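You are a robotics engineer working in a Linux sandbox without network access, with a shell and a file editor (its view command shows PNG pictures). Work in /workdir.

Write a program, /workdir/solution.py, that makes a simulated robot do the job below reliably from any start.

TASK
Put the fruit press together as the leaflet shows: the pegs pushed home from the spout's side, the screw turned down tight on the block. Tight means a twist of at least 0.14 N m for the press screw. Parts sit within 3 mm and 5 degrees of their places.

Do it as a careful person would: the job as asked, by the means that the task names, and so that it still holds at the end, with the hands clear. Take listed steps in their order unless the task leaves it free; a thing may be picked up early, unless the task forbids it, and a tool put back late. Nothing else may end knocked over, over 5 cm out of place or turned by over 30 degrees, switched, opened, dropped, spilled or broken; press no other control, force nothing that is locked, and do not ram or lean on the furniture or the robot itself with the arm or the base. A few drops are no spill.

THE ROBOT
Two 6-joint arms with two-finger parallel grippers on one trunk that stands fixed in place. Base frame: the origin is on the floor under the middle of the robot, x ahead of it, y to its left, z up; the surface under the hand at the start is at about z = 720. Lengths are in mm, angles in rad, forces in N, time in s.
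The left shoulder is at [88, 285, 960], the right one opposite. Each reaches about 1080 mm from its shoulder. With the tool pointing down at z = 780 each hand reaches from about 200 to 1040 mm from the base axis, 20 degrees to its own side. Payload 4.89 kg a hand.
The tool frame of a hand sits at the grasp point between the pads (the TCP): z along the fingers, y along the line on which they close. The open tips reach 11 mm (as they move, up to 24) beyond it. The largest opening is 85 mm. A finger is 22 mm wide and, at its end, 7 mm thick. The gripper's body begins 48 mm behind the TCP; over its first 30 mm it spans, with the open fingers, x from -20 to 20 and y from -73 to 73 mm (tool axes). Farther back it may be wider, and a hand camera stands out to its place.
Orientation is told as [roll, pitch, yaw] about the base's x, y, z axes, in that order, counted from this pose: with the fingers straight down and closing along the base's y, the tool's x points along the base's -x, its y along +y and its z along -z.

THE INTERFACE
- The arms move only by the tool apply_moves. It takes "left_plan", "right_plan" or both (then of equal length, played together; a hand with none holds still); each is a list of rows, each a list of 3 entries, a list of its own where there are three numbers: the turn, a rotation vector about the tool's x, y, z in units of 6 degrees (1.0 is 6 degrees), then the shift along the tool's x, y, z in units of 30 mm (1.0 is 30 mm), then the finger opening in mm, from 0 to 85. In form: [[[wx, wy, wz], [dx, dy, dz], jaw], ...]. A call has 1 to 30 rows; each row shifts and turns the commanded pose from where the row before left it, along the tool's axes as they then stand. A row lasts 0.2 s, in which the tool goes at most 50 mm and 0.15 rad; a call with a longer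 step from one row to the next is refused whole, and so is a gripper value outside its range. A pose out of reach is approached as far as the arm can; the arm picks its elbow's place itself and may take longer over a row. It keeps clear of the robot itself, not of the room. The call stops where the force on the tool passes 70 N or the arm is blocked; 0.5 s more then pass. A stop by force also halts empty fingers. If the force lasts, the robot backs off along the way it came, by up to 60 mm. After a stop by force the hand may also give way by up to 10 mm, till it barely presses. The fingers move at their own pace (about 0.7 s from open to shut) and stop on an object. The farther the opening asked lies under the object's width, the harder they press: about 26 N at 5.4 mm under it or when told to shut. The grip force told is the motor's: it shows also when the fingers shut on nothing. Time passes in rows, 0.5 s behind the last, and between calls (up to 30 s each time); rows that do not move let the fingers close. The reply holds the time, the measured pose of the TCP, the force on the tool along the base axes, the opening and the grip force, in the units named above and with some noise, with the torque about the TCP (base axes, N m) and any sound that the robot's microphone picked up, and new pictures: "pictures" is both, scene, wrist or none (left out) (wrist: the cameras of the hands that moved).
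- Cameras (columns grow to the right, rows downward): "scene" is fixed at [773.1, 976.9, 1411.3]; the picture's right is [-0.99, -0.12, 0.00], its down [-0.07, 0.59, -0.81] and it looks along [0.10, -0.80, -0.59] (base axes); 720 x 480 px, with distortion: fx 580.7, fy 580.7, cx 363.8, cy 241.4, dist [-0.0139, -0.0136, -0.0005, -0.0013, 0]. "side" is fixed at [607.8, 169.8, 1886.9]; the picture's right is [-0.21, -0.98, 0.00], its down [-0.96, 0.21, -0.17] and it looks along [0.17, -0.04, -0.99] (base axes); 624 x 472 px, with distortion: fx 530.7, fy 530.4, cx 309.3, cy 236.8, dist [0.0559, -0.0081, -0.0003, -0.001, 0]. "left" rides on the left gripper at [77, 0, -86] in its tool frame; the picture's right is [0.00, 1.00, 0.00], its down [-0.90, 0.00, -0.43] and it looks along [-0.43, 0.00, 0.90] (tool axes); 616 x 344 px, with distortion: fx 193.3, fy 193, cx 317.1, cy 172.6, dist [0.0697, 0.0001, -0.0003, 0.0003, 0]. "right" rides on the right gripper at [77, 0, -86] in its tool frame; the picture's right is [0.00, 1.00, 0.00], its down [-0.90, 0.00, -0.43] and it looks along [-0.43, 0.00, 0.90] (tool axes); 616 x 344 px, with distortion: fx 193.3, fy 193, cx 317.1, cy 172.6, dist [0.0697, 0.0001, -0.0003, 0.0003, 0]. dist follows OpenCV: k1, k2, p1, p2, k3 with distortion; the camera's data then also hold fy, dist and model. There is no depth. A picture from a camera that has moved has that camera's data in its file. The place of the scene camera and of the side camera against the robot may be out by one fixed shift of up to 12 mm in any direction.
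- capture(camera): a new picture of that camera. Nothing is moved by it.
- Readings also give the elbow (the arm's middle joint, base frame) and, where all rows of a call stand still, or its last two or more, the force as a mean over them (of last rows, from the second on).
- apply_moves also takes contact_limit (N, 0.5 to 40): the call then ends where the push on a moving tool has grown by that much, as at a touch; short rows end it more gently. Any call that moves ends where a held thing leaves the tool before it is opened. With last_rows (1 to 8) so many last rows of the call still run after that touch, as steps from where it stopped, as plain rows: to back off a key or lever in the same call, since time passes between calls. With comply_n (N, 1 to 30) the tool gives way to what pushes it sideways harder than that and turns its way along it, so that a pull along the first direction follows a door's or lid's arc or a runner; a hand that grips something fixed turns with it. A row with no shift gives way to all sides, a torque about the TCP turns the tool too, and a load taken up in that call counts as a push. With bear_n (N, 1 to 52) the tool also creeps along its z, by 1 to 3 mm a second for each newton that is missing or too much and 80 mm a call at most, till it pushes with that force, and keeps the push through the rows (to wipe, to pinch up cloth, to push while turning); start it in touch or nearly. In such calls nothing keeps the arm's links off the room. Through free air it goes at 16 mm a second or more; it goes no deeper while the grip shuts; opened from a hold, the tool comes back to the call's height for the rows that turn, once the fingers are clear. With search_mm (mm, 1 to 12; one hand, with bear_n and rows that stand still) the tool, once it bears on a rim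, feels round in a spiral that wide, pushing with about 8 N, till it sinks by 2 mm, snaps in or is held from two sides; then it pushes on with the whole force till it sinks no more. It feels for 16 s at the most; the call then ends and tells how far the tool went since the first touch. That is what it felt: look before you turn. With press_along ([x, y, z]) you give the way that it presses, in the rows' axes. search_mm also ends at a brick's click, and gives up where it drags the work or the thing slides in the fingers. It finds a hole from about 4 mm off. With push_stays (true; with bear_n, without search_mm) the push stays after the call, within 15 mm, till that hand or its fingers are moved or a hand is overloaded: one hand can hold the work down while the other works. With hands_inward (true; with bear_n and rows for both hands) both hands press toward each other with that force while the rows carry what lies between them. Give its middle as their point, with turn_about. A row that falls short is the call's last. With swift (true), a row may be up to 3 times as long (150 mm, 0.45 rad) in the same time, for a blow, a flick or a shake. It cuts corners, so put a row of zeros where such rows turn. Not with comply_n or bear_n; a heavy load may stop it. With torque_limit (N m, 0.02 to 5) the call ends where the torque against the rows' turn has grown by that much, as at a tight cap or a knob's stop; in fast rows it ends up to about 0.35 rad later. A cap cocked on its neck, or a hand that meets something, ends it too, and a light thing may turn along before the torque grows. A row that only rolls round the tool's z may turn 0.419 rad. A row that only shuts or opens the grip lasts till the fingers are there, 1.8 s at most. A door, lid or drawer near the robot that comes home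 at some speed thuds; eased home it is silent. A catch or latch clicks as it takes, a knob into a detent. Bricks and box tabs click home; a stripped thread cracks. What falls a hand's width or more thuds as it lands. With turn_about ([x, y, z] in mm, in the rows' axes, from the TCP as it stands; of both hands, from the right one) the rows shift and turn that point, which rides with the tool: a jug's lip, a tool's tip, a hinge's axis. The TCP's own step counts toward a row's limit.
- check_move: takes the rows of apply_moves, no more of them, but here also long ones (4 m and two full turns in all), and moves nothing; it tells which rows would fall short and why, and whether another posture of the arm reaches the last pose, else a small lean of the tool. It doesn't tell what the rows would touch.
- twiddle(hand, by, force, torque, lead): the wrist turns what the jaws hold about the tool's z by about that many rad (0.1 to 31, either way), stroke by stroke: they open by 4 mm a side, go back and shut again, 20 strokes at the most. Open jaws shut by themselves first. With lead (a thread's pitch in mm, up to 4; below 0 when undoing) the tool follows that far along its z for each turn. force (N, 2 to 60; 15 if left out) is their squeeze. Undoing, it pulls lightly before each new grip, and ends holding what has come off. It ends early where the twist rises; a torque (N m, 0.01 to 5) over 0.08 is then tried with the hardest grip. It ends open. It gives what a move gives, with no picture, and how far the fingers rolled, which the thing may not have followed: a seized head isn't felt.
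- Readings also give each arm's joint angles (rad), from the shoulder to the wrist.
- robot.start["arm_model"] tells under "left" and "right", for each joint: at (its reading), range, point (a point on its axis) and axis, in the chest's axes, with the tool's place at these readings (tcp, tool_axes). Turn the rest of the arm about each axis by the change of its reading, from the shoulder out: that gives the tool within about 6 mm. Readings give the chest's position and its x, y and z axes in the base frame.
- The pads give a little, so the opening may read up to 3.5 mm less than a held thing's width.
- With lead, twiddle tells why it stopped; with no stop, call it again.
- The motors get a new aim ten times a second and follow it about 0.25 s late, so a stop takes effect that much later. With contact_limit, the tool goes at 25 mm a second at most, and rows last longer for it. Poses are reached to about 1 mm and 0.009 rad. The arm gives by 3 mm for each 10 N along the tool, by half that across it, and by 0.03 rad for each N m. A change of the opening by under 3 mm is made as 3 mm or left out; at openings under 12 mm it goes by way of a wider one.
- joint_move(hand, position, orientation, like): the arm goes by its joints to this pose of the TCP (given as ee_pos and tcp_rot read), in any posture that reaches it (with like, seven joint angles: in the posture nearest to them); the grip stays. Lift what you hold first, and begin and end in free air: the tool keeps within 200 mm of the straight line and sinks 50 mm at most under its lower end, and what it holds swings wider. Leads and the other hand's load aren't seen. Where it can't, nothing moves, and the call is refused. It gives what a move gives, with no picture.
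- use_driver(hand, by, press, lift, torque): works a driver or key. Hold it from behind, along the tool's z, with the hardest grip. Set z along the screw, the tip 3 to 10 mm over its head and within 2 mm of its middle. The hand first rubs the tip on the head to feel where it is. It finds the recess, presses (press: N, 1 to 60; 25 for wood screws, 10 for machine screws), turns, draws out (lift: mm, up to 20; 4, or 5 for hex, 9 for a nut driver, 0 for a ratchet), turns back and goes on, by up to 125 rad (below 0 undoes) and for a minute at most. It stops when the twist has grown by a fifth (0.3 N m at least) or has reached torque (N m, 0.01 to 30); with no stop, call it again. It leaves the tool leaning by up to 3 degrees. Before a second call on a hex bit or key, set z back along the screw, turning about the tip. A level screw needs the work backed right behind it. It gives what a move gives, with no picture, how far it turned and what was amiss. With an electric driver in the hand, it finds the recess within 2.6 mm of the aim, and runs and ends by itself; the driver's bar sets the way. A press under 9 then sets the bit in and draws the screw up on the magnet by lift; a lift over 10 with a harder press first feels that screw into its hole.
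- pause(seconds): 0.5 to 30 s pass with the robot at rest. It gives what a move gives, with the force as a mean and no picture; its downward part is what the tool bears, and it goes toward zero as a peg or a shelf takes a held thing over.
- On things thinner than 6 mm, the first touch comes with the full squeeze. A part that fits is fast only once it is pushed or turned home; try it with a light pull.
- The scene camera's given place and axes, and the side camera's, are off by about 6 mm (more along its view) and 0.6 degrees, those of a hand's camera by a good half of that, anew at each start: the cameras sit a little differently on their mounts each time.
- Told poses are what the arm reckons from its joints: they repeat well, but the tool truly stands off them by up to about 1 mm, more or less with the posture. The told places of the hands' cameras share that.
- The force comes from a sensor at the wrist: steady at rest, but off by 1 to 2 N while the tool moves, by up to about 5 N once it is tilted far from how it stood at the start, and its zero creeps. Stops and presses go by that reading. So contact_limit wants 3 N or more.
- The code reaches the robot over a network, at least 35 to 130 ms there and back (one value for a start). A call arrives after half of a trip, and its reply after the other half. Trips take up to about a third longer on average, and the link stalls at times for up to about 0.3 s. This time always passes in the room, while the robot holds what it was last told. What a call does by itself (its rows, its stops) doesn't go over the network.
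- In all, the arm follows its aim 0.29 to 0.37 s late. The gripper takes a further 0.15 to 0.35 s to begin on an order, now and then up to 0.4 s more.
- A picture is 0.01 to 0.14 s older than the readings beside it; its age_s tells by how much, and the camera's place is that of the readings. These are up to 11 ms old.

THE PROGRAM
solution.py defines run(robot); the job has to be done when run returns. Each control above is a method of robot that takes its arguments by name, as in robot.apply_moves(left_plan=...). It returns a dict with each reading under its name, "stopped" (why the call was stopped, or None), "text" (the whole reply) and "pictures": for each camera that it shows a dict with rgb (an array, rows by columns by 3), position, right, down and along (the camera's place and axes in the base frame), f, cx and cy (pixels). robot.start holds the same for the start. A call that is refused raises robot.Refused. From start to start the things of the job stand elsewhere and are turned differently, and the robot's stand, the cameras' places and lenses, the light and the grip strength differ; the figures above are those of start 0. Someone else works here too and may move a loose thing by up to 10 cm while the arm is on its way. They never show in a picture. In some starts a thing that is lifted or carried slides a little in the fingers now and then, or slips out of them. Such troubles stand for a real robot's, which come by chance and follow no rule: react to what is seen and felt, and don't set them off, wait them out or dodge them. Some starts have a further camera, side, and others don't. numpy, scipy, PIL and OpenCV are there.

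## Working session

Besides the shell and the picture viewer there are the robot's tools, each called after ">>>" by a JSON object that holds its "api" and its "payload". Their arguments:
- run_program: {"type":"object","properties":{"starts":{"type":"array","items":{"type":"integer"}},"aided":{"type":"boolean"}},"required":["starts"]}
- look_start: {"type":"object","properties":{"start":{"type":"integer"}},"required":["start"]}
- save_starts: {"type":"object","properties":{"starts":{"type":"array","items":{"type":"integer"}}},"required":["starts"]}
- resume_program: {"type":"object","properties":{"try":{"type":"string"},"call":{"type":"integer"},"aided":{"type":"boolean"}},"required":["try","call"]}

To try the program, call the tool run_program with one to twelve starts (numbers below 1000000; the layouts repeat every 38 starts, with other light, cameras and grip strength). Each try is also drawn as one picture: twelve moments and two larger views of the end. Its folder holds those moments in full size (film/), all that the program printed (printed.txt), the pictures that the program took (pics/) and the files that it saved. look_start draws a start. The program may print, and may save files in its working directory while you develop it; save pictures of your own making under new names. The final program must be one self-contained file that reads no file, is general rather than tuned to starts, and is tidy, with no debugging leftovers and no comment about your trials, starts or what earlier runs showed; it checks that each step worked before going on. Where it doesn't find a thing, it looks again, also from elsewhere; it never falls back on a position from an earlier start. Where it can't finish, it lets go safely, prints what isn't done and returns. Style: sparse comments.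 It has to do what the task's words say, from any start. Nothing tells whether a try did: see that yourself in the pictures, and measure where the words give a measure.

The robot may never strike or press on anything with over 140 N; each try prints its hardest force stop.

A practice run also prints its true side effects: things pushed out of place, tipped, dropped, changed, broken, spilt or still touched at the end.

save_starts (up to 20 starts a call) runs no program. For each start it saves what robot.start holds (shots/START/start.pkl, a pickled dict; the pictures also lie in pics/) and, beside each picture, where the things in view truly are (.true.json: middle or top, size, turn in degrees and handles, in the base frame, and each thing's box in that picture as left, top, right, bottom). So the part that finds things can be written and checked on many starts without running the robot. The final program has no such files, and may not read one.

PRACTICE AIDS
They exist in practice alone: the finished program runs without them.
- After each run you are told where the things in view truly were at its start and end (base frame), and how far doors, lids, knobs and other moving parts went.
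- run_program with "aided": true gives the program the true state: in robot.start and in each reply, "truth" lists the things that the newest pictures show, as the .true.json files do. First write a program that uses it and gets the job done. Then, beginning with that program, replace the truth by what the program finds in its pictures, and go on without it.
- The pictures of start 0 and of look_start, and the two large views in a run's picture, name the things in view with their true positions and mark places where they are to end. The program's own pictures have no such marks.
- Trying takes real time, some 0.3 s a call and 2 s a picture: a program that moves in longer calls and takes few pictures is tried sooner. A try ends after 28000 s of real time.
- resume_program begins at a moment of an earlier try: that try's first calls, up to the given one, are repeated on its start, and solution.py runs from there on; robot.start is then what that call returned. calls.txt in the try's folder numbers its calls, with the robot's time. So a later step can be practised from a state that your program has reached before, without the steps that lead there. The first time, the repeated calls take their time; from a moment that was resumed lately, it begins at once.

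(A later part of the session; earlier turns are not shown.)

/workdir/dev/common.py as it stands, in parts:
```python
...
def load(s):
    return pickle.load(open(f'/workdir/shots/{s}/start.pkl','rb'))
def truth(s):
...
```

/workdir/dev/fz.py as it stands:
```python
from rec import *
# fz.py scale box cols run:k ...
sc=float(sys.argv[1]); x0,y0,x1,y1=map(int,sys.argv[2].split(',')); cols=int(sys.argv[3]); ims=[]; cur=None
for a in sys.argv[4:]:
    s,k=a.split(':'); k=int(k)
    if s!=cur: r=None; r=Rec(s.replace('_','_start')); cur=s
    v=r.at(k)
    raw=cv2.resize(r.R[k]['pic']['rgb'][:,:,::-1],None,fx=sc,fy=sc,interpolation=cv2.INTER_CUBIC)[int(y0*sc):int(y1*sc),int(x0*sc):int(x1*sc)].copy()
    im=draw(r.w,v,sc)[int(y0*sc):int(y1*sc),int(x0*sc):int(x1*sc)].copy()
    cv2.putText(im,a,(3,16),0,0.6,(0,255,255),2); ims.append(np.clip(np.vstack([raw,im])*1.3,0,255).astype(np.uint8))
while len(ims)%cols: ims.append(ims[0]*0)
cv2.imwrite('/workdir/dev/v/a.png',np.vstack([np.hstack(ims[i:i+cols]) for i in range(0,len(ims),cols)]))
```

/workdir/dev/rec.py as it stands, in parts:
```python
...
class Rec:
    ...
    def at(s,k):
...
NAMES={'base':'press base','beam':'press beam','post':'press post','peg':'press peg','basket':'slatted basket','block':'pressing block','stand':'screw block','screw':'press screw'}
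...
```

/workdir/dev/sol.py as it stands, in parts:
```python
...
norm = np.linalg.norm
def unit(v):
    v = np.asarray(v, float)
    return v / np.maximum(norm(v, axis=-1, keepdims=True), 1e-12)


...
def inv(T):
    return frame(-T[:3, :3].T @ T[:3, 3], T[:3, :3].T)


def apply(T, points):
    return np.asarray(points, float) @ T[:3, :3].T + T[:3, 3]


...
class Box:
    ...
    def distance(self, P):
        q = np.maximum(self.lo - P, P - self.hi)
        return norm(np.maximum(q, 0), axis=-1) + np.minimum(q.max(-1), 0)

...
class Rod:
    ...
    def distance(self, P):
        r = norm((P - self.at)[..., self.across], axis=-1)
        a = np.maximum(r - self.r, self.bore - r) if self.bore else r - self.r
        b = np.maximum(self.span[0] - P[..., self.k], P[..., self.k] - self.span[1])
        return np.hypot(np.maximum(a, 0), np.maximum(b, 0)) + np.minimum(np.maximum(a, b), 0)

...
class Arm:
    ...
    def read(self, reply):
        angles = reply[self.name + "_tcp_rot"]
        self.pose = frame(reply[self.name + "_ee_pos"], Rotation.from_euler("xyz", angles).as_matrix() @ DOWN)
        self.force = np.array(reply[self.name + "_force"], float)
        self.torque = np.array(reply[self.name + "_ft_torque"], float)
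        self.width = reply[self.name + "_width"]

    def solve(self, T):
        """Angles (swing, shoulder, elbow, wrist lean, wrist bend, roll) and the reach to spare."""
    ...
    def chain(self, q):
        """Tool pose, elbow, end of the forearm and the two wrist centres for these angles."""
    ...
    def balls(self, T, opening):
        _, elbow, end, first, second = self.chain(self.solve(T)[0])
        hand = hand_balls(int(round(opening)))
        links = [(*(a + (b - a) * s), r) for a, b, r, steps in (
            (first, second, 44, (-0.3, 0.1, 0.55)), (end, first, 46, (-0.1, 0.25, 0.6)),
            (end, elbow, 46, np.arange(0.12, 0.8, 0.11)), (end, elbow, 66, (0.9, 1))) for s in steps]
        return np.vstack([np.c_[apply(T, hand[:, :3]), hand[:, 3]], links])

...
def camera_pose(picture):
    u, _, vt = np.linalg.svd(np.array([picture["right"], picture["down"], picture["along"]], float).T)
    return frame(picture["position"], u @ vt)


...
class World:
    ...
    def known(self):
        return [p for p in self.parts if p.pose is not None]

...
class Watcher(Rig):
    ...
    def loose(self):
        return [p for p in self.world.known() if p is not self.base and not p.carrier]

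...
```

```bash
cd /workdir; python3 dev/brief.py 015 | cut -c1-1300
```

```text
015_start40 det:basket,0.59 site [780.0 60.0 719.5] 60.00 post block peg blockL* pegR* postL*[down 12.12] baseR slid#27[3.4 -3.3 4.6;-1.9] slid#28[1.0 -3.9 4.4;-1.0] {stop: out of reach}* {stop: out of reach} 
   !!208s #28 the right arm was stopped on its way!! site [781.6 62.5 719.1] 59.94 postL <34> postL* postL pegL pegL basketR slid#72[1.2 0.1 9.9;2.6] <12> misfit#75[3.0 3.0 -0.6]g0.45q0.87 basketL blockL beamL pegR* pegL {SOUND 795.30 heard: thud} {stop: stopped in row 22 (left hand): the held thing left the tool; the commanded pose is now the measured one} {slip at [689.2 -90.4 1043.3] [698.3 -180.3 727.9]} 
   !!790s #100 the peg slipped out of the left hand!! det:peg,0.97 site [782.3 62.2 719.4] 60.17 pegR* pegR(13) slid#121[1.2 0.2 1.1;2.9] misfit#125[-0.0 -2.3 0.0]g0.52q0.62 pegR* pegR misfit#134[-0.1 -2.4 0.0]g0.53q0.60 screwR* screwR DONE 1310s torque 0.260 spare 2.02
015_start52 site [825.0 140.0 721.2] 90.00 post postL conf#14:post,4.38,q0.07 
   !!91s #14 the post is not where it was!! conf#28:post,2.90,q0.10 det:post,0.94 site [825.0 100.0 721.2] 90.00 baseL slid#30[-0.3 -0.1 1.9;-0.1]* postL postL slid#40[4.4 0.1 2.6;-0.0] pegL pegL basketR blockR slid#59[-0.1 -0.0 -0.9;-2.6] <3> beamL slid#65[-0.2 0.3 5.7;0.2] pegL pegL screwR DONE 866s torque 0.240 spare 1.92
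015_start53 site [825.0 100.0 719.8] 75.00 post postL* baseL* postL slid#23[-6.3 0.2 23.3;0.2] postL {stop: stopped in row 4 (left hand): the held thing left the tool; the commanded pose is now the measured one} {slip at [757.1 376.6 795.0] [654.1 321.8 737.3]} 
   !!189s #28 the post slipped out of the left hand!! det:post,0.91 site [824.4 99.9 719.4] 75.16 postL pegL slid#53[1.3 0.0 1.8;4.8] pegR basketR {stop: stopped in row 4 (right hand): the held thing left the tool; the commanded pose is now the measured one} {slip at [798.2 -140.4 851.3] [835.4 -152.1 719.8]} 
   !!419s #61 the basket slipped out of the right hand!! det:basket,0.89 site [825.5 100.1 719.4] 74.82 basketR blockR beamL pegL {stop: stopped in row 11 (left hand): the held thing left the tool; the commanded pose is now the measured one} {slip at [715.8 202.0 928.2] [654.5 143.3 728.2]} 
   !!660s #94 the peg slipped out of the left hand!! det:peg,0.93 site [824.8 100.1 719.0] 74.86 peg pegL slid#110[0.8 0.1 1.7;6.7]* pegL pegR screwR DONE 1089s torque 0.260 spare 1.98
015_start54 det:beam,0.57 det:post,0.55 site [735.0 -80.0 720.4] 60.00 screw peg peg pegL* screwR* pegL* baseR* postL postL pegR pegR basketR blockR beamL pegL pegL screwR DONE 886s torque 0.240 spare 2.04
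015_start55 det:post,0.59 site [780.0 -20.0 719.8] 90.00 post peg pegL* postL* baseR slid#23[-0.5 4.0 4.5;0.2]* postL postL pegL pegR basketR {stop: stopped in row 4 (right hand): the held thing left the tool; the commanded pose is now the measured one} {slip at [732.3 -233.2 848.4] [752.6 -265.4 719.8]} 
   !!366s #48 the basket slipped out of the right hand!! det:basket,0.86 site [779.8 -20.0 719.5] 89.51 basketR blockR beamL pegR pegR screwR*[down 9.83] screwR DONE 924s torque 0.350 spare 1.86
015_start56 det:basket,0.61 site [780.0 -40.0 720.8] 90.00 peg pegL* baseL* postL postL pegL pegR basketR blockR beamL pegL pegL screwR DONE 800s torque 0.240 spare 2.02
015_start57 det:post,0.59 det:post,0.55 site [810.0 80.0 721.1] 105.00 post post postL slid#15[0.2 0.4 4.8;-1.2]* postL* baseR* postL {stop: stopped in row 4 (left hand): the held thing left the tool; the commanded pose is now the measured one} {slip at [782.1 376.8 795.8] [666.1 358.9 738.6]} 
   !!180s #26 the post slipped out of the left hand!! det:post,0.97 site [810.5 78.7 721.1] 104.97 postL {stop: stopped in row 4 (left hand): the held thing left the tool; the commanded pose is now the measured one} {slip at [779.8 377.0 796.2] [665.3 354.3 738.6]} 
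   !!256s #41 the post slipped out of the left hand!! det:post,0.95 site [810.7 78.7 721.1] 105.00 postL <33> postL slid#65[2.0 0.1 0.4;-1.1] pegL pegR basketR blockR beamL pegL pegR screwR DONE 1058s torque 0.250 spare 2.10
015_start58 det:base,0.58 site [795.0 80.0 720.3] 75.00 post postL* baseL slid#19[-0.6 -1.0 2.8;-0.2]* postL <2> postL 
   !!212s #27 the fingers met something above the post!! site [795.5 79.6 720.3] 74.88 postL <33> pegL pegR basketR blockR beamL pegL pegL screwR DONE 954s torque 0.260 spare 2.02
015_start60 site [765.0 20.0 720.8] 60.00 peg pegR* baseR* postL postL pegL pegL basketR blockR <3> beamL {stop: stopped in row 4 (left hand): the held thing left the tool; the commanded pose is now the measured one} {slip at [655.8 442.8 791.0] [655.7 443.0 720.8]} 
   !!423s #52 the beam slipped out of the left hand!! det:beam,0.87 site [765.3 19.8 721.0] 59.75 beamL pegL pegR screwR DONE 892s torque 0.240 spare 1.86
015_start61 det:post,0.55 det:block,0.57 site [750.0 -80.0 721.5] 60.00 peg peg peg pegL* pegL* pegL* baseL slid#27[-1.9 1.7 1.6;-0.4]* postL slid#31[-0.3 0.6 3.4;2.3] postL slid#36[-0.0 0.7 3.2;1.8] {stop: stopped in row 5 (left hand): the held thing left the tool; the commanded pose is now the measured one} {slip at [810.1 185.0 865.9] [696.1 185.0 739.0]} 
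   !!254s #36 the post slipped out of the left hand!! det:post,0.98 site [749.3 -79.2 721.1] 60.31 postL slid#52[-0.5 0.7 3.3;2.0] slid#53[2.7 0.1 -0.6;-2.0] pegL pegR slid#64[0.9 0.2 1.9;2.2] basketR blockR beamL {stop: stopped in row 4 (left hand): the held thing left the tool; the commanded pose is now the measured one} {slip at [825.6 409.6 792.9] [829.3 408.4 721.5]} 
   !!572s #78 the beam slipped out of the left hand!! det:beam,0.95 site [749.5 -79.4 720.4] 60.23 beamL <58> pegL misfit#104[0.1 4.1 0.0]g0.14q0.29 pegL screwR DONE 1075s torque 0.240 spare 1.97
015_start62 site [825.0 180.0 720.7] 90.00 post post postL* postL {stop: stopped in row 4 (left hand): the held thing left the tool; the commanded pose is now the measured one} {slip at [850.0 252.3 792.8] [736.6 254.7 738.2]} 
   !!114s #18 the post slipped out of the left hand!! det:post,0.93 site [825.0 180.0 720.7] 90.00 post postL conf#33:post,5.51,q0.17 
   !!194s #33 the post is not where it was!! conf#47:post,2.72,q0.13 det:post,0.93 site [825.0 180.0 720.7] 90.00 post postL* baseL* postL postL* postL pegL pegR basketR blockR slid#89[4.7 -0.1 7.5;0.4] beamL {SOUND 685.70 heard: thud} {stop: stopped in row 12 (left hand): the held thing left the tool; the commanded pose is now the measured one} {slip at [792.5 438.0 978.9] [792.7 437.3 720.7]} 
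   !!683s #93 the beam slipped out of the left hand!! det:beam,0.94 site [824.9 179.7 720.3] 89.60 beamL pegL pegR screwL 
   !!920s #123 the fingers met something above the screw!! site [825.3 179.7 720.5] 90.03 screwR DONE 1228s torque 0.260 spare 1.97
015_start79 site [750.0 -40.0 720.7] 60.00 block peg peg peg pegR* pegL* blockR conf#22:block,4.64,q0.08 
   !!143s #22 the block is not where it was!! conf#36:block,1.86,q0.03 det:block,0.87 site [750.0 -40.0 720.7] 60.00 block peg blockR slid#38[-0.4 -0.2 -0.1;2.3]* pegL* baseL slid#46[2.1 -3.6 3.9;0.2]* postL postL <37> pegL pegL <52> slid#72[0.5 -0.0 0.4;2.1] basketR blockR {stop: stopped in row 4 (right hand): the held thing left the tool; the commanded pose is now the measured one} {slip at [684.5 -296.1 810.7] [684.7 -295.8 720.7]} 
   !!543s #80 the block slipped out of the right hand!! det:block,0.93 site [749.5 -41.2 720.5] 59.92 blockR {SOUND 627.90 heard: thud} {stop: stopped in row 22 (right hand): the held thing left the tool; the commanded pose is now the measured one} {SOUND 629.40 heard: thud} {slip at [709.1 -193.9 1056.8] [678.6 -303.8 720.7]} 
   !!623s #96 the block slipped out of the right hand!! det:block,0.55 det:block,0.55 det:block,0.55 site [749.5 -41.0 720.5] 59.97 
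   !!812s #138 the block is not to be found!! det:block,0.55 det:block,0.55 det:block,0.55 site [749.6 -41.0 720.5] 60.01 
   !!999s #180 the block is not to be found!! det:block,0.55 det:block,0.55 det:block,0.55 site [749.6 -41.0 720.5] 59.98 
   !!1186s #222 the block is not to be found!! det:block,0.55 det:block,0.55 det:block,0.55 site [749.6 -41.0 720.5] 59.95 
   !!1374s #264 the block is not to be found!! det:block,0.55 det:block,0.55 det:block,0.55 site [749.5 -41.2 720.5] 59.98 
   !!1560s #306 the block is not to be found!! det:block,0.55 det:block,0.55 det:block,0.55 site [749.6 -41.1 720.5] 59.97 
   !!1748s #348 the block is not to be found!! det:block,0.55 det:block,0.55 det:block,0.55 site [749.5 -41.1 720.5] 59.95 
   !!1935s #390 the block is not to be found!! det:block,0.55 det:block,0.55 det:block,0.55 site [749.6 -41.1 720.5] 59.93 
   !!2122s #432 the block is not to be found!! det:block,0.55 det:block,0.55 det:block,0.55 site [749.6 -41.1 720.5] 59.98 
   !!2309s #474 the block is not to be found!! {Not done: block, beam, upper peg, upper peg, screw, tightening}
```

```bash
cd /workdir; c(){ grep -B$3 -A$4 -m1 -- "#$2@" runs/015_start$1/printed.txt | cut -c1-175; echo; }; c 58 27 1 2; c 62 123 1 2; c 53 23 3 8; c 61 104 2 8; grep -B6 -m1 "down 12.12" runs/015_start40/printed.txt | cut -c1-170;  OMP_NUM_THREADS=1 python3 dev/fz.py 0.8 0,0,616,344 3 015_58:27 015_62:123 015_61:104
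```

```text
take post left 44.16 [17.7 36.2 103.3 102.4 81.4 34.2]
  #27@212  confirm post 3.51 0.16 0.96 33.74
   stop: stopped in row 6 (left hand): the force on the tool changed by as much as was asked; the commanded pose now li
Setback: the fingers met something above the post

take screw left 43.47 [-25.1 62.4 55.3 80.6 78.2 129.0]
  #123@920  confirm screw 0.73 0.00 0.85 27.18
Setback: the fingers met something above the screw
  #124@932  #125@936  #126@939  #127@943  #128@946  #129@950  #130@954  #131@961  #132@965  #133@968  #134@972  #135@975  #136@979  #137@983  confirm base 0.57 0.00 0.69 42.92

  #22@139  confirm post 0.21 0.00 0.93 35.02
  closed 26.00 [-1.8 0.6 1.8] [1.1 0.5 -0.9]
  lifted 26.00 [-1.9 -0.1 -1.9] [0.0 -0.3 -0.0]
  #23@146 TRUE [-6 -1 24] tilt 90 90  in hand post [-6.3 0.2 23.3] [-0.1 0.2 -0.1] 0.77 [-6.3 0.2 23.3]
  #24@156 TRUE [0 0 1] tilt 0 0  in hand post [0.0 0.0 0.4] [-0.0 0.1 0.0] 0.00 [0.1 0.0 1.1]
  press [-0.2 -1.3 -0.1] 0.86 0.87 17.53
  #25@158 TRUE [0 0 0] tilt 1 0  in hand post [0.1 0.0 0.4] [-0.0 0.1 0.0] 0.17 [0.4 0.0 1.3]
  press [0.5 0.6 -0.2] 0.41 0.81 16.70
  #26@159 TRUE [0 0 1] tilt 0 0  in hand post [0.0 -0.0 0.4] [-0.0 0.1 0.0] 0.00 [0.0 0.0 1.0]
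  press [-0.3 -0.5 0.0] 0.44 0.77 17.80
  push -1.50 0.38 [-0.5 0.7 5.5] [0.0 0.0 0.0]
  #27@184  press [-0.1 0.4 -0.2] 0.76 0.66 33.22

  press [0.2 0.2 -0.0] 0.02 0.76 32.65
  push -4.50 -5.05 [-0.2 0.6 0.5] [-0.0 -0.0 1.0]
  #104@760  press [-0.2 0.0 0.1] 0.15 0.76 32.76
  misfit peg [0.1 4.1 0.0] 0.14 0.29 10.49
  push -3.50 -3.59 [-0.3 0.9 0.0] [0.0 0.0 0.0]
  #105@788  press [0.1 -0.3 0.1] 0.08 0.80 32.69
  misfit peg [0.2 -1.6 0.0] 0.30 0.63 9.40
take peg left 36.41 [-16.6 40.7 110.4 69.1 96.9 17.4]
  #106@792  confirm peg 0.48 0.00 1.00 16.69
  closed 17.10 [-1.2 0.4 0.6] [0.3 0.1 0.1]
  lifted 17.10 [-0.7 0.8 0.2] [-0.1 -0.1 -0.0]

  #22@156  confirm post 0.56 0.00 0.96 28.37
  closed 25.90 [-0.1 0.0 -0.1] [0.4 0.5 -0.1]
  lifted 25.90 [-0.6 -0.4 -1.1] [0.1 -0.1 0.0]
  #23@163 TRUE [0 0 0] tilt 90 90  in hand post [0.1 0.4 0.0] [0.1 0.0 0.2] 0.03 [-0.2 0.3 1.0]
  #24@169 TRUE [ 0 -1 -2] tilt 91 90  in hand post [0.1 0.4 -0.0] [0.1 0.0 0.1] 0.00 [0.1 0.3 0.0]
   stop: stopped in row 8 (left hand): the force on the tool changed by as much as was asked; the commanded pose now li
  down 12.12 [-0.1 -0.2 -0.7]
```

View /workdir/dev/v/a.png

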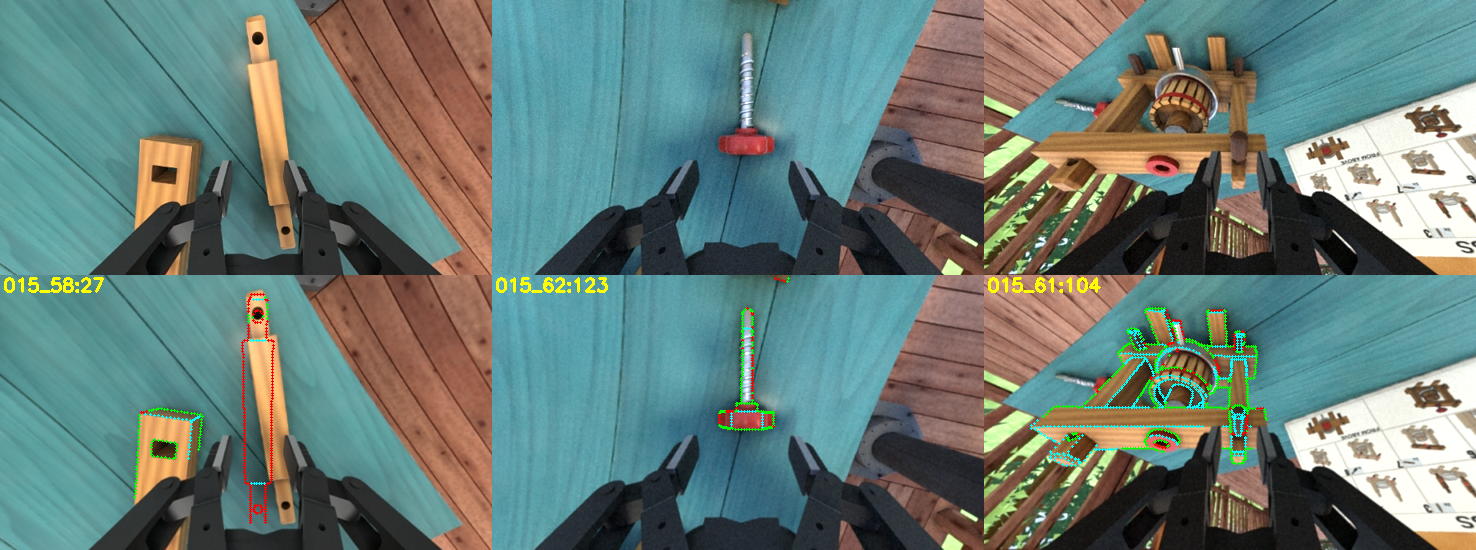

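```bash
cd /workdir/dev; cat > moves.py <<'E'
import pickle,sys,glob,numpy as np
# list every loose thing that moved between pictures without being held
for d in sorted(glob.glob(f'/workdir/runs/{sys.argv[1]}*')):
    R=pickle.load(open(d+'/rec.pkl','rb'))[1]; out=[]; known={}
    KIT=["base","beam","post","post","basket","stand","block","screw","peg","peg","peg","peg"]
    N={'base':'press base','beam':'press beam','post':'press post','peg':'press peg','basket':'slatted basket','block':'pressing block','stand':'screw block','screw':'press screw'}
    MID={'base':(0,0,44),'beam':(0,0,19),'post':(0,0,115),'peg':(9,0,0),'basket':(0,0,40),'block':(0,0,23),'stand':(0,0,20),'screw':(0,0,59)}
    for k,e in enumerate(R):
        T=e['truth']; T=(T['things'] if isinstance(T,dict) else T) or []
        for i,(pose,holder,_,step,_) in enumerate(e['parts']):
            if pose is None or holder or step: known.pop(i,None); continue
            m=pose[:3,:3]@MID[KIT[i]]+pose[:3,3]; c=[t for t in T if t['name']==N[KIT[i]] and np.linalg.norm(t['centre']-m)<(25 if KIT[i] in('peg','post') else 150)]
            if not c: continue
            t=min(c,key=lambda t:np.linalg.norm(t['centre']-m))
            if i in known:
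                k0,t0=known[i]; dd=np.linalg.norm(np.subtract(t['centre'],t0['centre']))
                if dd>3.5: out.append(f"{KIT[i]}#{k0}-{k}:{dd:.0f}")
            known[i]=(k,t)
    print(d.split('/')[-1],*out)
E
python3 moves.py 014; python3 moves.py 015; python3 - <<'E'
import pickle,numpy as np
C=pickle.load(open('/workdir/runs/015_start62/calls.pkl','rb'))
for c in C:
    if 915<c['t']<930: print(round(c['t'],1),np.round(c['left_ee_pos'],1),np.round(c['left_force'],1),c['stopped'])
E
grep -n "" ../runs/015_start62/calls.txt | awk -F'[ :]+' '1' | grep -E " 92[0-9]\." | cut -c1-200 | head
```

```text
014_start39
014_start41
014_start43 post#22-38:91
014_start44 base#21-22:81 peg#71-72:6
014_start46
014_start48
014_start49
014_start50
015_start40
015_start52
015_start53 base#109-110:12 base#110-111:12
015_start54
015_start55
015_start56
015_start57
015_start58 post#25-26:17
015_start60
015_start61
015_start62
015_start79 block#21-22:74
920.3 [761.1 -97.9 797.2] [0.5 0.4 0.2] None
922.7 [ 764.1 -108.2  760. ] [0.8 0.  0. ] None
923.9 [ 759.8 -100.2  801.2] [ 0.8  0.2 -0.5] None
570:570 920.3 s apply_moves
571:571 920.4 s capture
572:572 922.7 s apply_moves
573:573 923.9 s apply_moves
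```

```bash
cd /workdir/dev; OMP_NUM_THREADS=1 python3 - <<'E'
from rec import *
def show(run,k0,k1,kind):
    r=Rec(run); C=pickle.load(open(f'/workdir/runs/{run}/calls.pkl','rb'))
    for k in (k0,k1):
        r.at(k); T=r.truth['things'] if isinstance(r.truth,dict) else r.truth
        print(k,[(t['centre'],t.get('turn'),t.get('tilt')) for t in T if t['name']==NAMES[kind]])
    r.at(k0); t0,t1=r.R[k0]['t'],r.R[k1]['t']; arm=r.arm
    for c in C:
        if t0<=c['t']<=t1:
            arm.read(c); B=arm.balls(arm.pose,arm.width)
            d=min(((p.distance(B[:,:3])-B[:,3]).min(),int((p.distance(B[:,:3])-B[:,3]).argmin()),len(B)) for p in r.w.parts if p.kind==kind and not p.carrier)
            if d[0]<25: print('  ',round(c['t'],1),np.round(arm.pose[:3,3]),np.round(arm.force,1),np.round(d,1))
show('015_start58',25,26,'post'); show('015_start53',109,110,'base'); show('015_start53',110,111,'base'); show('014_start44',71,72,'peg')
E
```

```text
25 [([636.0, 423.0, 738.0], None, 90), ([820.0, 168.0, 896.0], None, 0)]
26 [([621.0, 430.0, 738.0], None, 90), ([819.0, 169.0, 853.0], None, 0)]
   199.3 [807. 171. 858.] [-0.7  2.7 -1.7] [ 24.1  93.  105. ]
   200.2 [807. 171. 857.] [-0.8  2.6 -1.7] [ 22.8  93.  105. ]
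   201.2 [807. 171. 857.] [-0.8  2.7 -1.8] [ 22.5  93.  105. ]
   202.2 [808. 171. 857.] [-0.8  2.9 -1.7] [ 22.  93. 105.]
   203.1 [807. 172. 858.] [-0.6  2.6 -2.1] [ 21.9  93.  105. ]
   204.1 [808. 172. 858.] [-2.5  2.7 -2.4] [ 21.4  93.  105. ]
   205.4 [807. 172. 858.] [-0.9  2.9 -1. ] [ 21.8  93.  105. ]
109 [([824.0, 101.0, 764.0], None, 0)]
110 [([822.0, 94.0, 773.0], None, 9)]
   732.5 [737. 194. 753.] [ 0.  -0.5  1. ] [ 10.1   8.  105. ]
   734.0 [738. 196. 746.] [-0.5 -0.8  1. ] [  9.5  10.  105. ]
   735.5 [738. 196. 746.] [-0.5 -1.1  0.8] [ 12.7  10.  105. ]
110 [([822.0, 94.0, 773.0], None, 9)]
111 [([824.0, 101.0, 764.0], None, 0)]
71 [([660.0, 159.0, 729.0], None, 90), ([660.0, 279.0, 729.0], None, 90), ([692.0, 79.0, 728.0], None, 90), ([734.0, 5.0, 728.0], None, 90)]
72 [([654.0, 160.0, 729.0], None, 90), ([660.0, 279.0, 729.0], None, 90), ([692.0, 79.0, 728.0], None, 90), ([734.0, 5.0, 728.0], None, 90)]
   464.7 [832.  68. 845.] [-5.1  2.3 -4. ] [ 22.3  93.  105. ]
   465.6 [832.  68. 842.] [-5.3  2.1 -3.7] [ 20.1  93.  105. ]
   466.4 [832.  68. 842.] [-4.1  1.4 -3.1] [ 19.3  93.  105. ]
   467.3 [832.  68. 842.] [-4.7  1.6 -3.6] [ 18.6  93.  105. ]
   468.2 [832.  68. 842.] [-4.9  1.9 -3.5] [ 18.5  93.  105. ]
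   469.0 [832.  68. 842.] [-4.8  1.3 -3. ] [ 18.7  93.  105. ]
   469.9 [832.  68. 843.] [-4.5  1.6 -2.9] [ 18.3  93.  105. ]
   471.2 [832.  68. 843.] [-4.7  1.9 -2.3] [ 18.  93. 105.]
```

```bash
cd /workdir/dev; OMP_NUM_THREADS=1 python3 - <<'E'
from rec import *
def show(run,k0,t,kind):
    r=Rec(run); C=pickle.load(open(f'/workdir/runs/{run}/calls.pkl','rb'))
    r.at(k0); arm=r.arm
    c=min(C,key=lambda c:abs(c['t']-t)); arm.read(c); q=arm.solve(arm.pose)[0]
    _,elbow,end,first,second=arm.chain(q); ac=unit(first-end); ah=np.cross(ac,Z)
    print(np.degrees(q).round(),'end',end.round(),'elbow',elbow.round(),c['left_elbow'],arm.offset,arm.wrist,arm.length,arm.upper,arm.fore)
    p=min((p for p in r.w.parts if p.kind==kind and not p.carrier),key=lambda p:p.distance(end[None])[0])
    P=(apply(p.pose,p.shape.points)-end)@np.array([ah,ac,Z]).T
    P=P[np.argsort(np.hypot(P[:,0],P[:,2]))[:8]]; print(P.round())
show('015_start58',25,204,'post'); show('014_start44',71,470,'peg')
r=Rec('015_start58'); print(r.start['arm_model']['left']['point'])
E
ls ../runs/015_start58/film | head -20
```

```text
[-6. 58. 99. 15. 82. -2.] end [570. 366. 822.] elbow [ 419.  382. 1183.] [419.1, 375.0, 1182.0] -134.0611 100.01721612707658 242.09409 425.0286819134893 392.00989732809086
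[[-12.  -9. -66.]
 [-14.  -1. -66.]
 [-18. -19. -66.]
 [-23. -29. -66.]
 [-26.   5. -66.]
 [-29. -38. -66.]
 [ -9.  -5. -72.]
 [  1.  22. -73.]]
[-26.  69.  72.  17. 129.  11.] end [636. 141. 801.] elbow [ 418.  246. 1109.] [414.9, 239.9, 1108.1] -134.02118000000002 100.03876661010366 242.08869 425.0183256373145 391.97379999663167
[[-14. -11. -63.]
 [-16. -17. -63.]
 [-17.  -2. -63.]
 [-20.   7. -63.]
 [-11. -15. -66.]
 [-21. -14. -63.]
 [-24.  -4. -63.]
 [-25.  10. -63.]]
[[60.0, 420.0, 0.0], [46.1, 282.7, 0.0], [46.1, 282.7, 0.0], [123.5, 406.5, 420.1], [485.3, 369.9, 273.7], [472.5, 243.5, 273.7], [572.0, 233.4, 173.7]]
00_0s.png
01_29s.png
02_97s.png
03_130s.png
04_185s.png
05_237s.png
06_333s.png
07_412s.png
08_565s.png
09_696s.png
10_907s.png
11_959s.png
```

```bash
cd /workdir/dev; OMP_NUM_THREADS=1 python3 - <<'E'
from rec import *
ims=[]
for run,f,t in (('015_start58','04_185s',185),('015_start58','02_97s',97)):
    r=Rec(run); C=pickle.load(open(f'/workdir/runs/{run}/calls.pkl','rb'))
    im=cv2.imread(f'/workdir/runs/{run}/film/{f}.png'); print(im.shape)
    ims.append(im)
r=Rec('015_start58'); pic=r.start['pictures']['scene']; im=cv2.resize(pic['rgb'][:,:,::-1],None,fx=2,fy=2,interpolation=cv2.INTER_CUBIC); T=inv(camera_pose(pic)); arm=r.rig.left
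for *c,rr in arm.balls(arm.pose,85)[87:]:
    C=apply(T,c); cv2.circle(im,(int(2*(C[0]/C[2]*pic['f']+pic['cx'])),int(2*(C[1]/C[2]*pic['f']+pic['cy']))),int(2*rr/C[2]*pic['f']),(0,255,0),1)
a=cv2.resize(ims[0],(720,480)); cv2.imwrite('v/a.png',np.hstack([im[:480,600:1400],a]))
E
```

```text
(400, 640, 3)
(400, 640, 3)
```

View /workdir/dev/v/a.png

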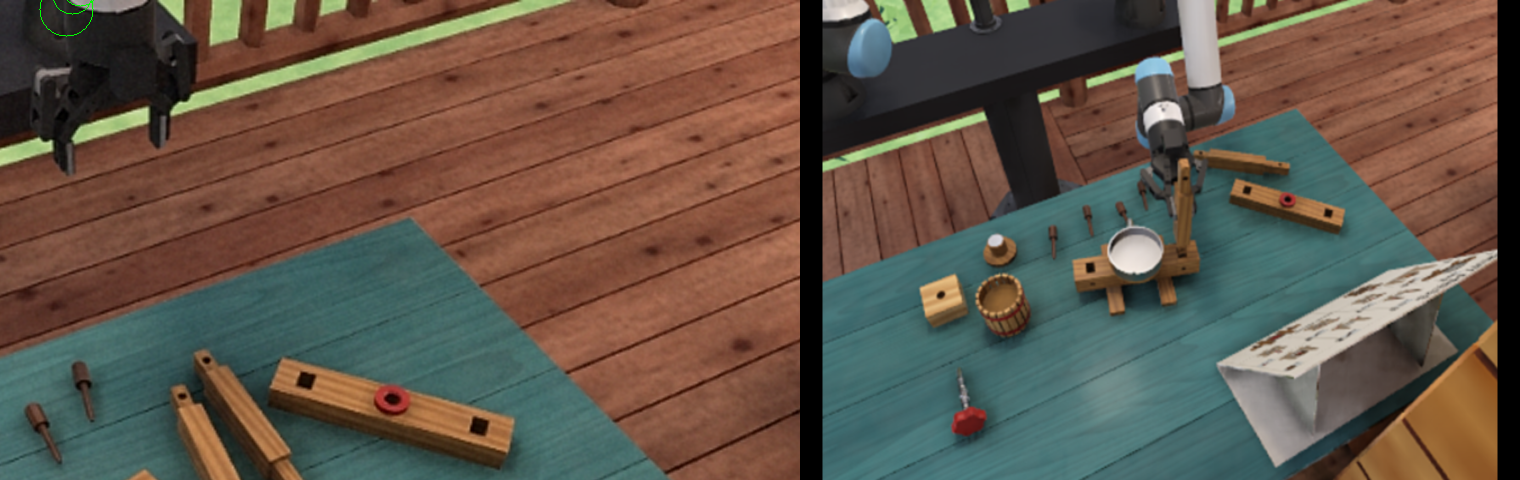

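```bash
cd /workdir/dev; OMP_NUM_THREADS=1 python3 - <<'E'
from rec import *
import glob
rows=[]
for d in sorted(glob.glob('../runs/01[345]*')):
    run=d.split('/')[-1]; r=Rec(run); C=pickle.load(open(d+'/calls.pkl','rb')); ts=[e['t'] for e in r.R]; k0=None; best={}
    for c in C:
        k=max(np.searchsorted(ts,c['t'])-1,0)
        if k<14: continue
        for arm in r.rig.arms:
            arm.read(c); _,elbow,end,first,second=arm.chain(arm.solve(arm.pose)[0])
            if end[2]>900: continue
            if k!=k0: r.at(k); k0=k; arm.read(c)
            f=unit(end-elbow); ac=unit(end-first)
            for name,dist,P in [('table',end[2]-720,end*(1,1,0)+Z*720)]+[(p.kind,norm(Q-end,axis=1).min(),Q[norm(Q-end,axis=1).argmin()]) for p in r.rig.loose() for Q in [apply(p.pose,p.shape.points)]]:
                if dist<(100 if name=='table' else 85) and dist<best.get(name,(1e3,))[0]: best[name]=(round(dist),k,np.round((P-end)@np.array([f,ac,np.cross(f,ac)]).T).astype(int).tolist())
    if best: print(run,best)
    del r
E
```

```text
013_start42 {'table': (100, np.int64(48), [82, 0, -57]), 'peg': (84, np.int64(48), [70, 18, -43])}
013_start59 {'table': (100, np.int64(45), [85, 0, -53])}
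014_start44 {'peg': (65, np.int64(71), [60, 2, -25]), 'table': (81, np.int64(71), [63, 0, -50])}
014_start49 {'beam': (76, np.int64(33), [59, 31, -37]), 'table': (100, np.int64(33), [87, 0, -49])}
015_start40 {'table': (98, np.int64(50), [89, 0, -41])}
015_start53 {'beam': (79, np.int64(26), [78, 11, 12]), 'table': (97, np.int64(48), [84, 0, -48])}
015_start54 {'table': (99, np.int64(39), [85, 0, -51])}
015_start58 {'post': (68, np.int64(25), [67, 1, -12]), 'table': (95, np.int64(49), [84, 0, -44]), 'peg': (80, np.int64(49), [77, 2, -22])}
015_start60 {'beam': (75, np.int64(25), [72, -7, -20]), 'table': (98, np.int64(30), [89, 0, -40])}
015_start61 {'table': (94, np.int64(33), [83, 0, -44])}
015_start79 {'table': (93, np.int64(61), [82, 0, -43])}
```

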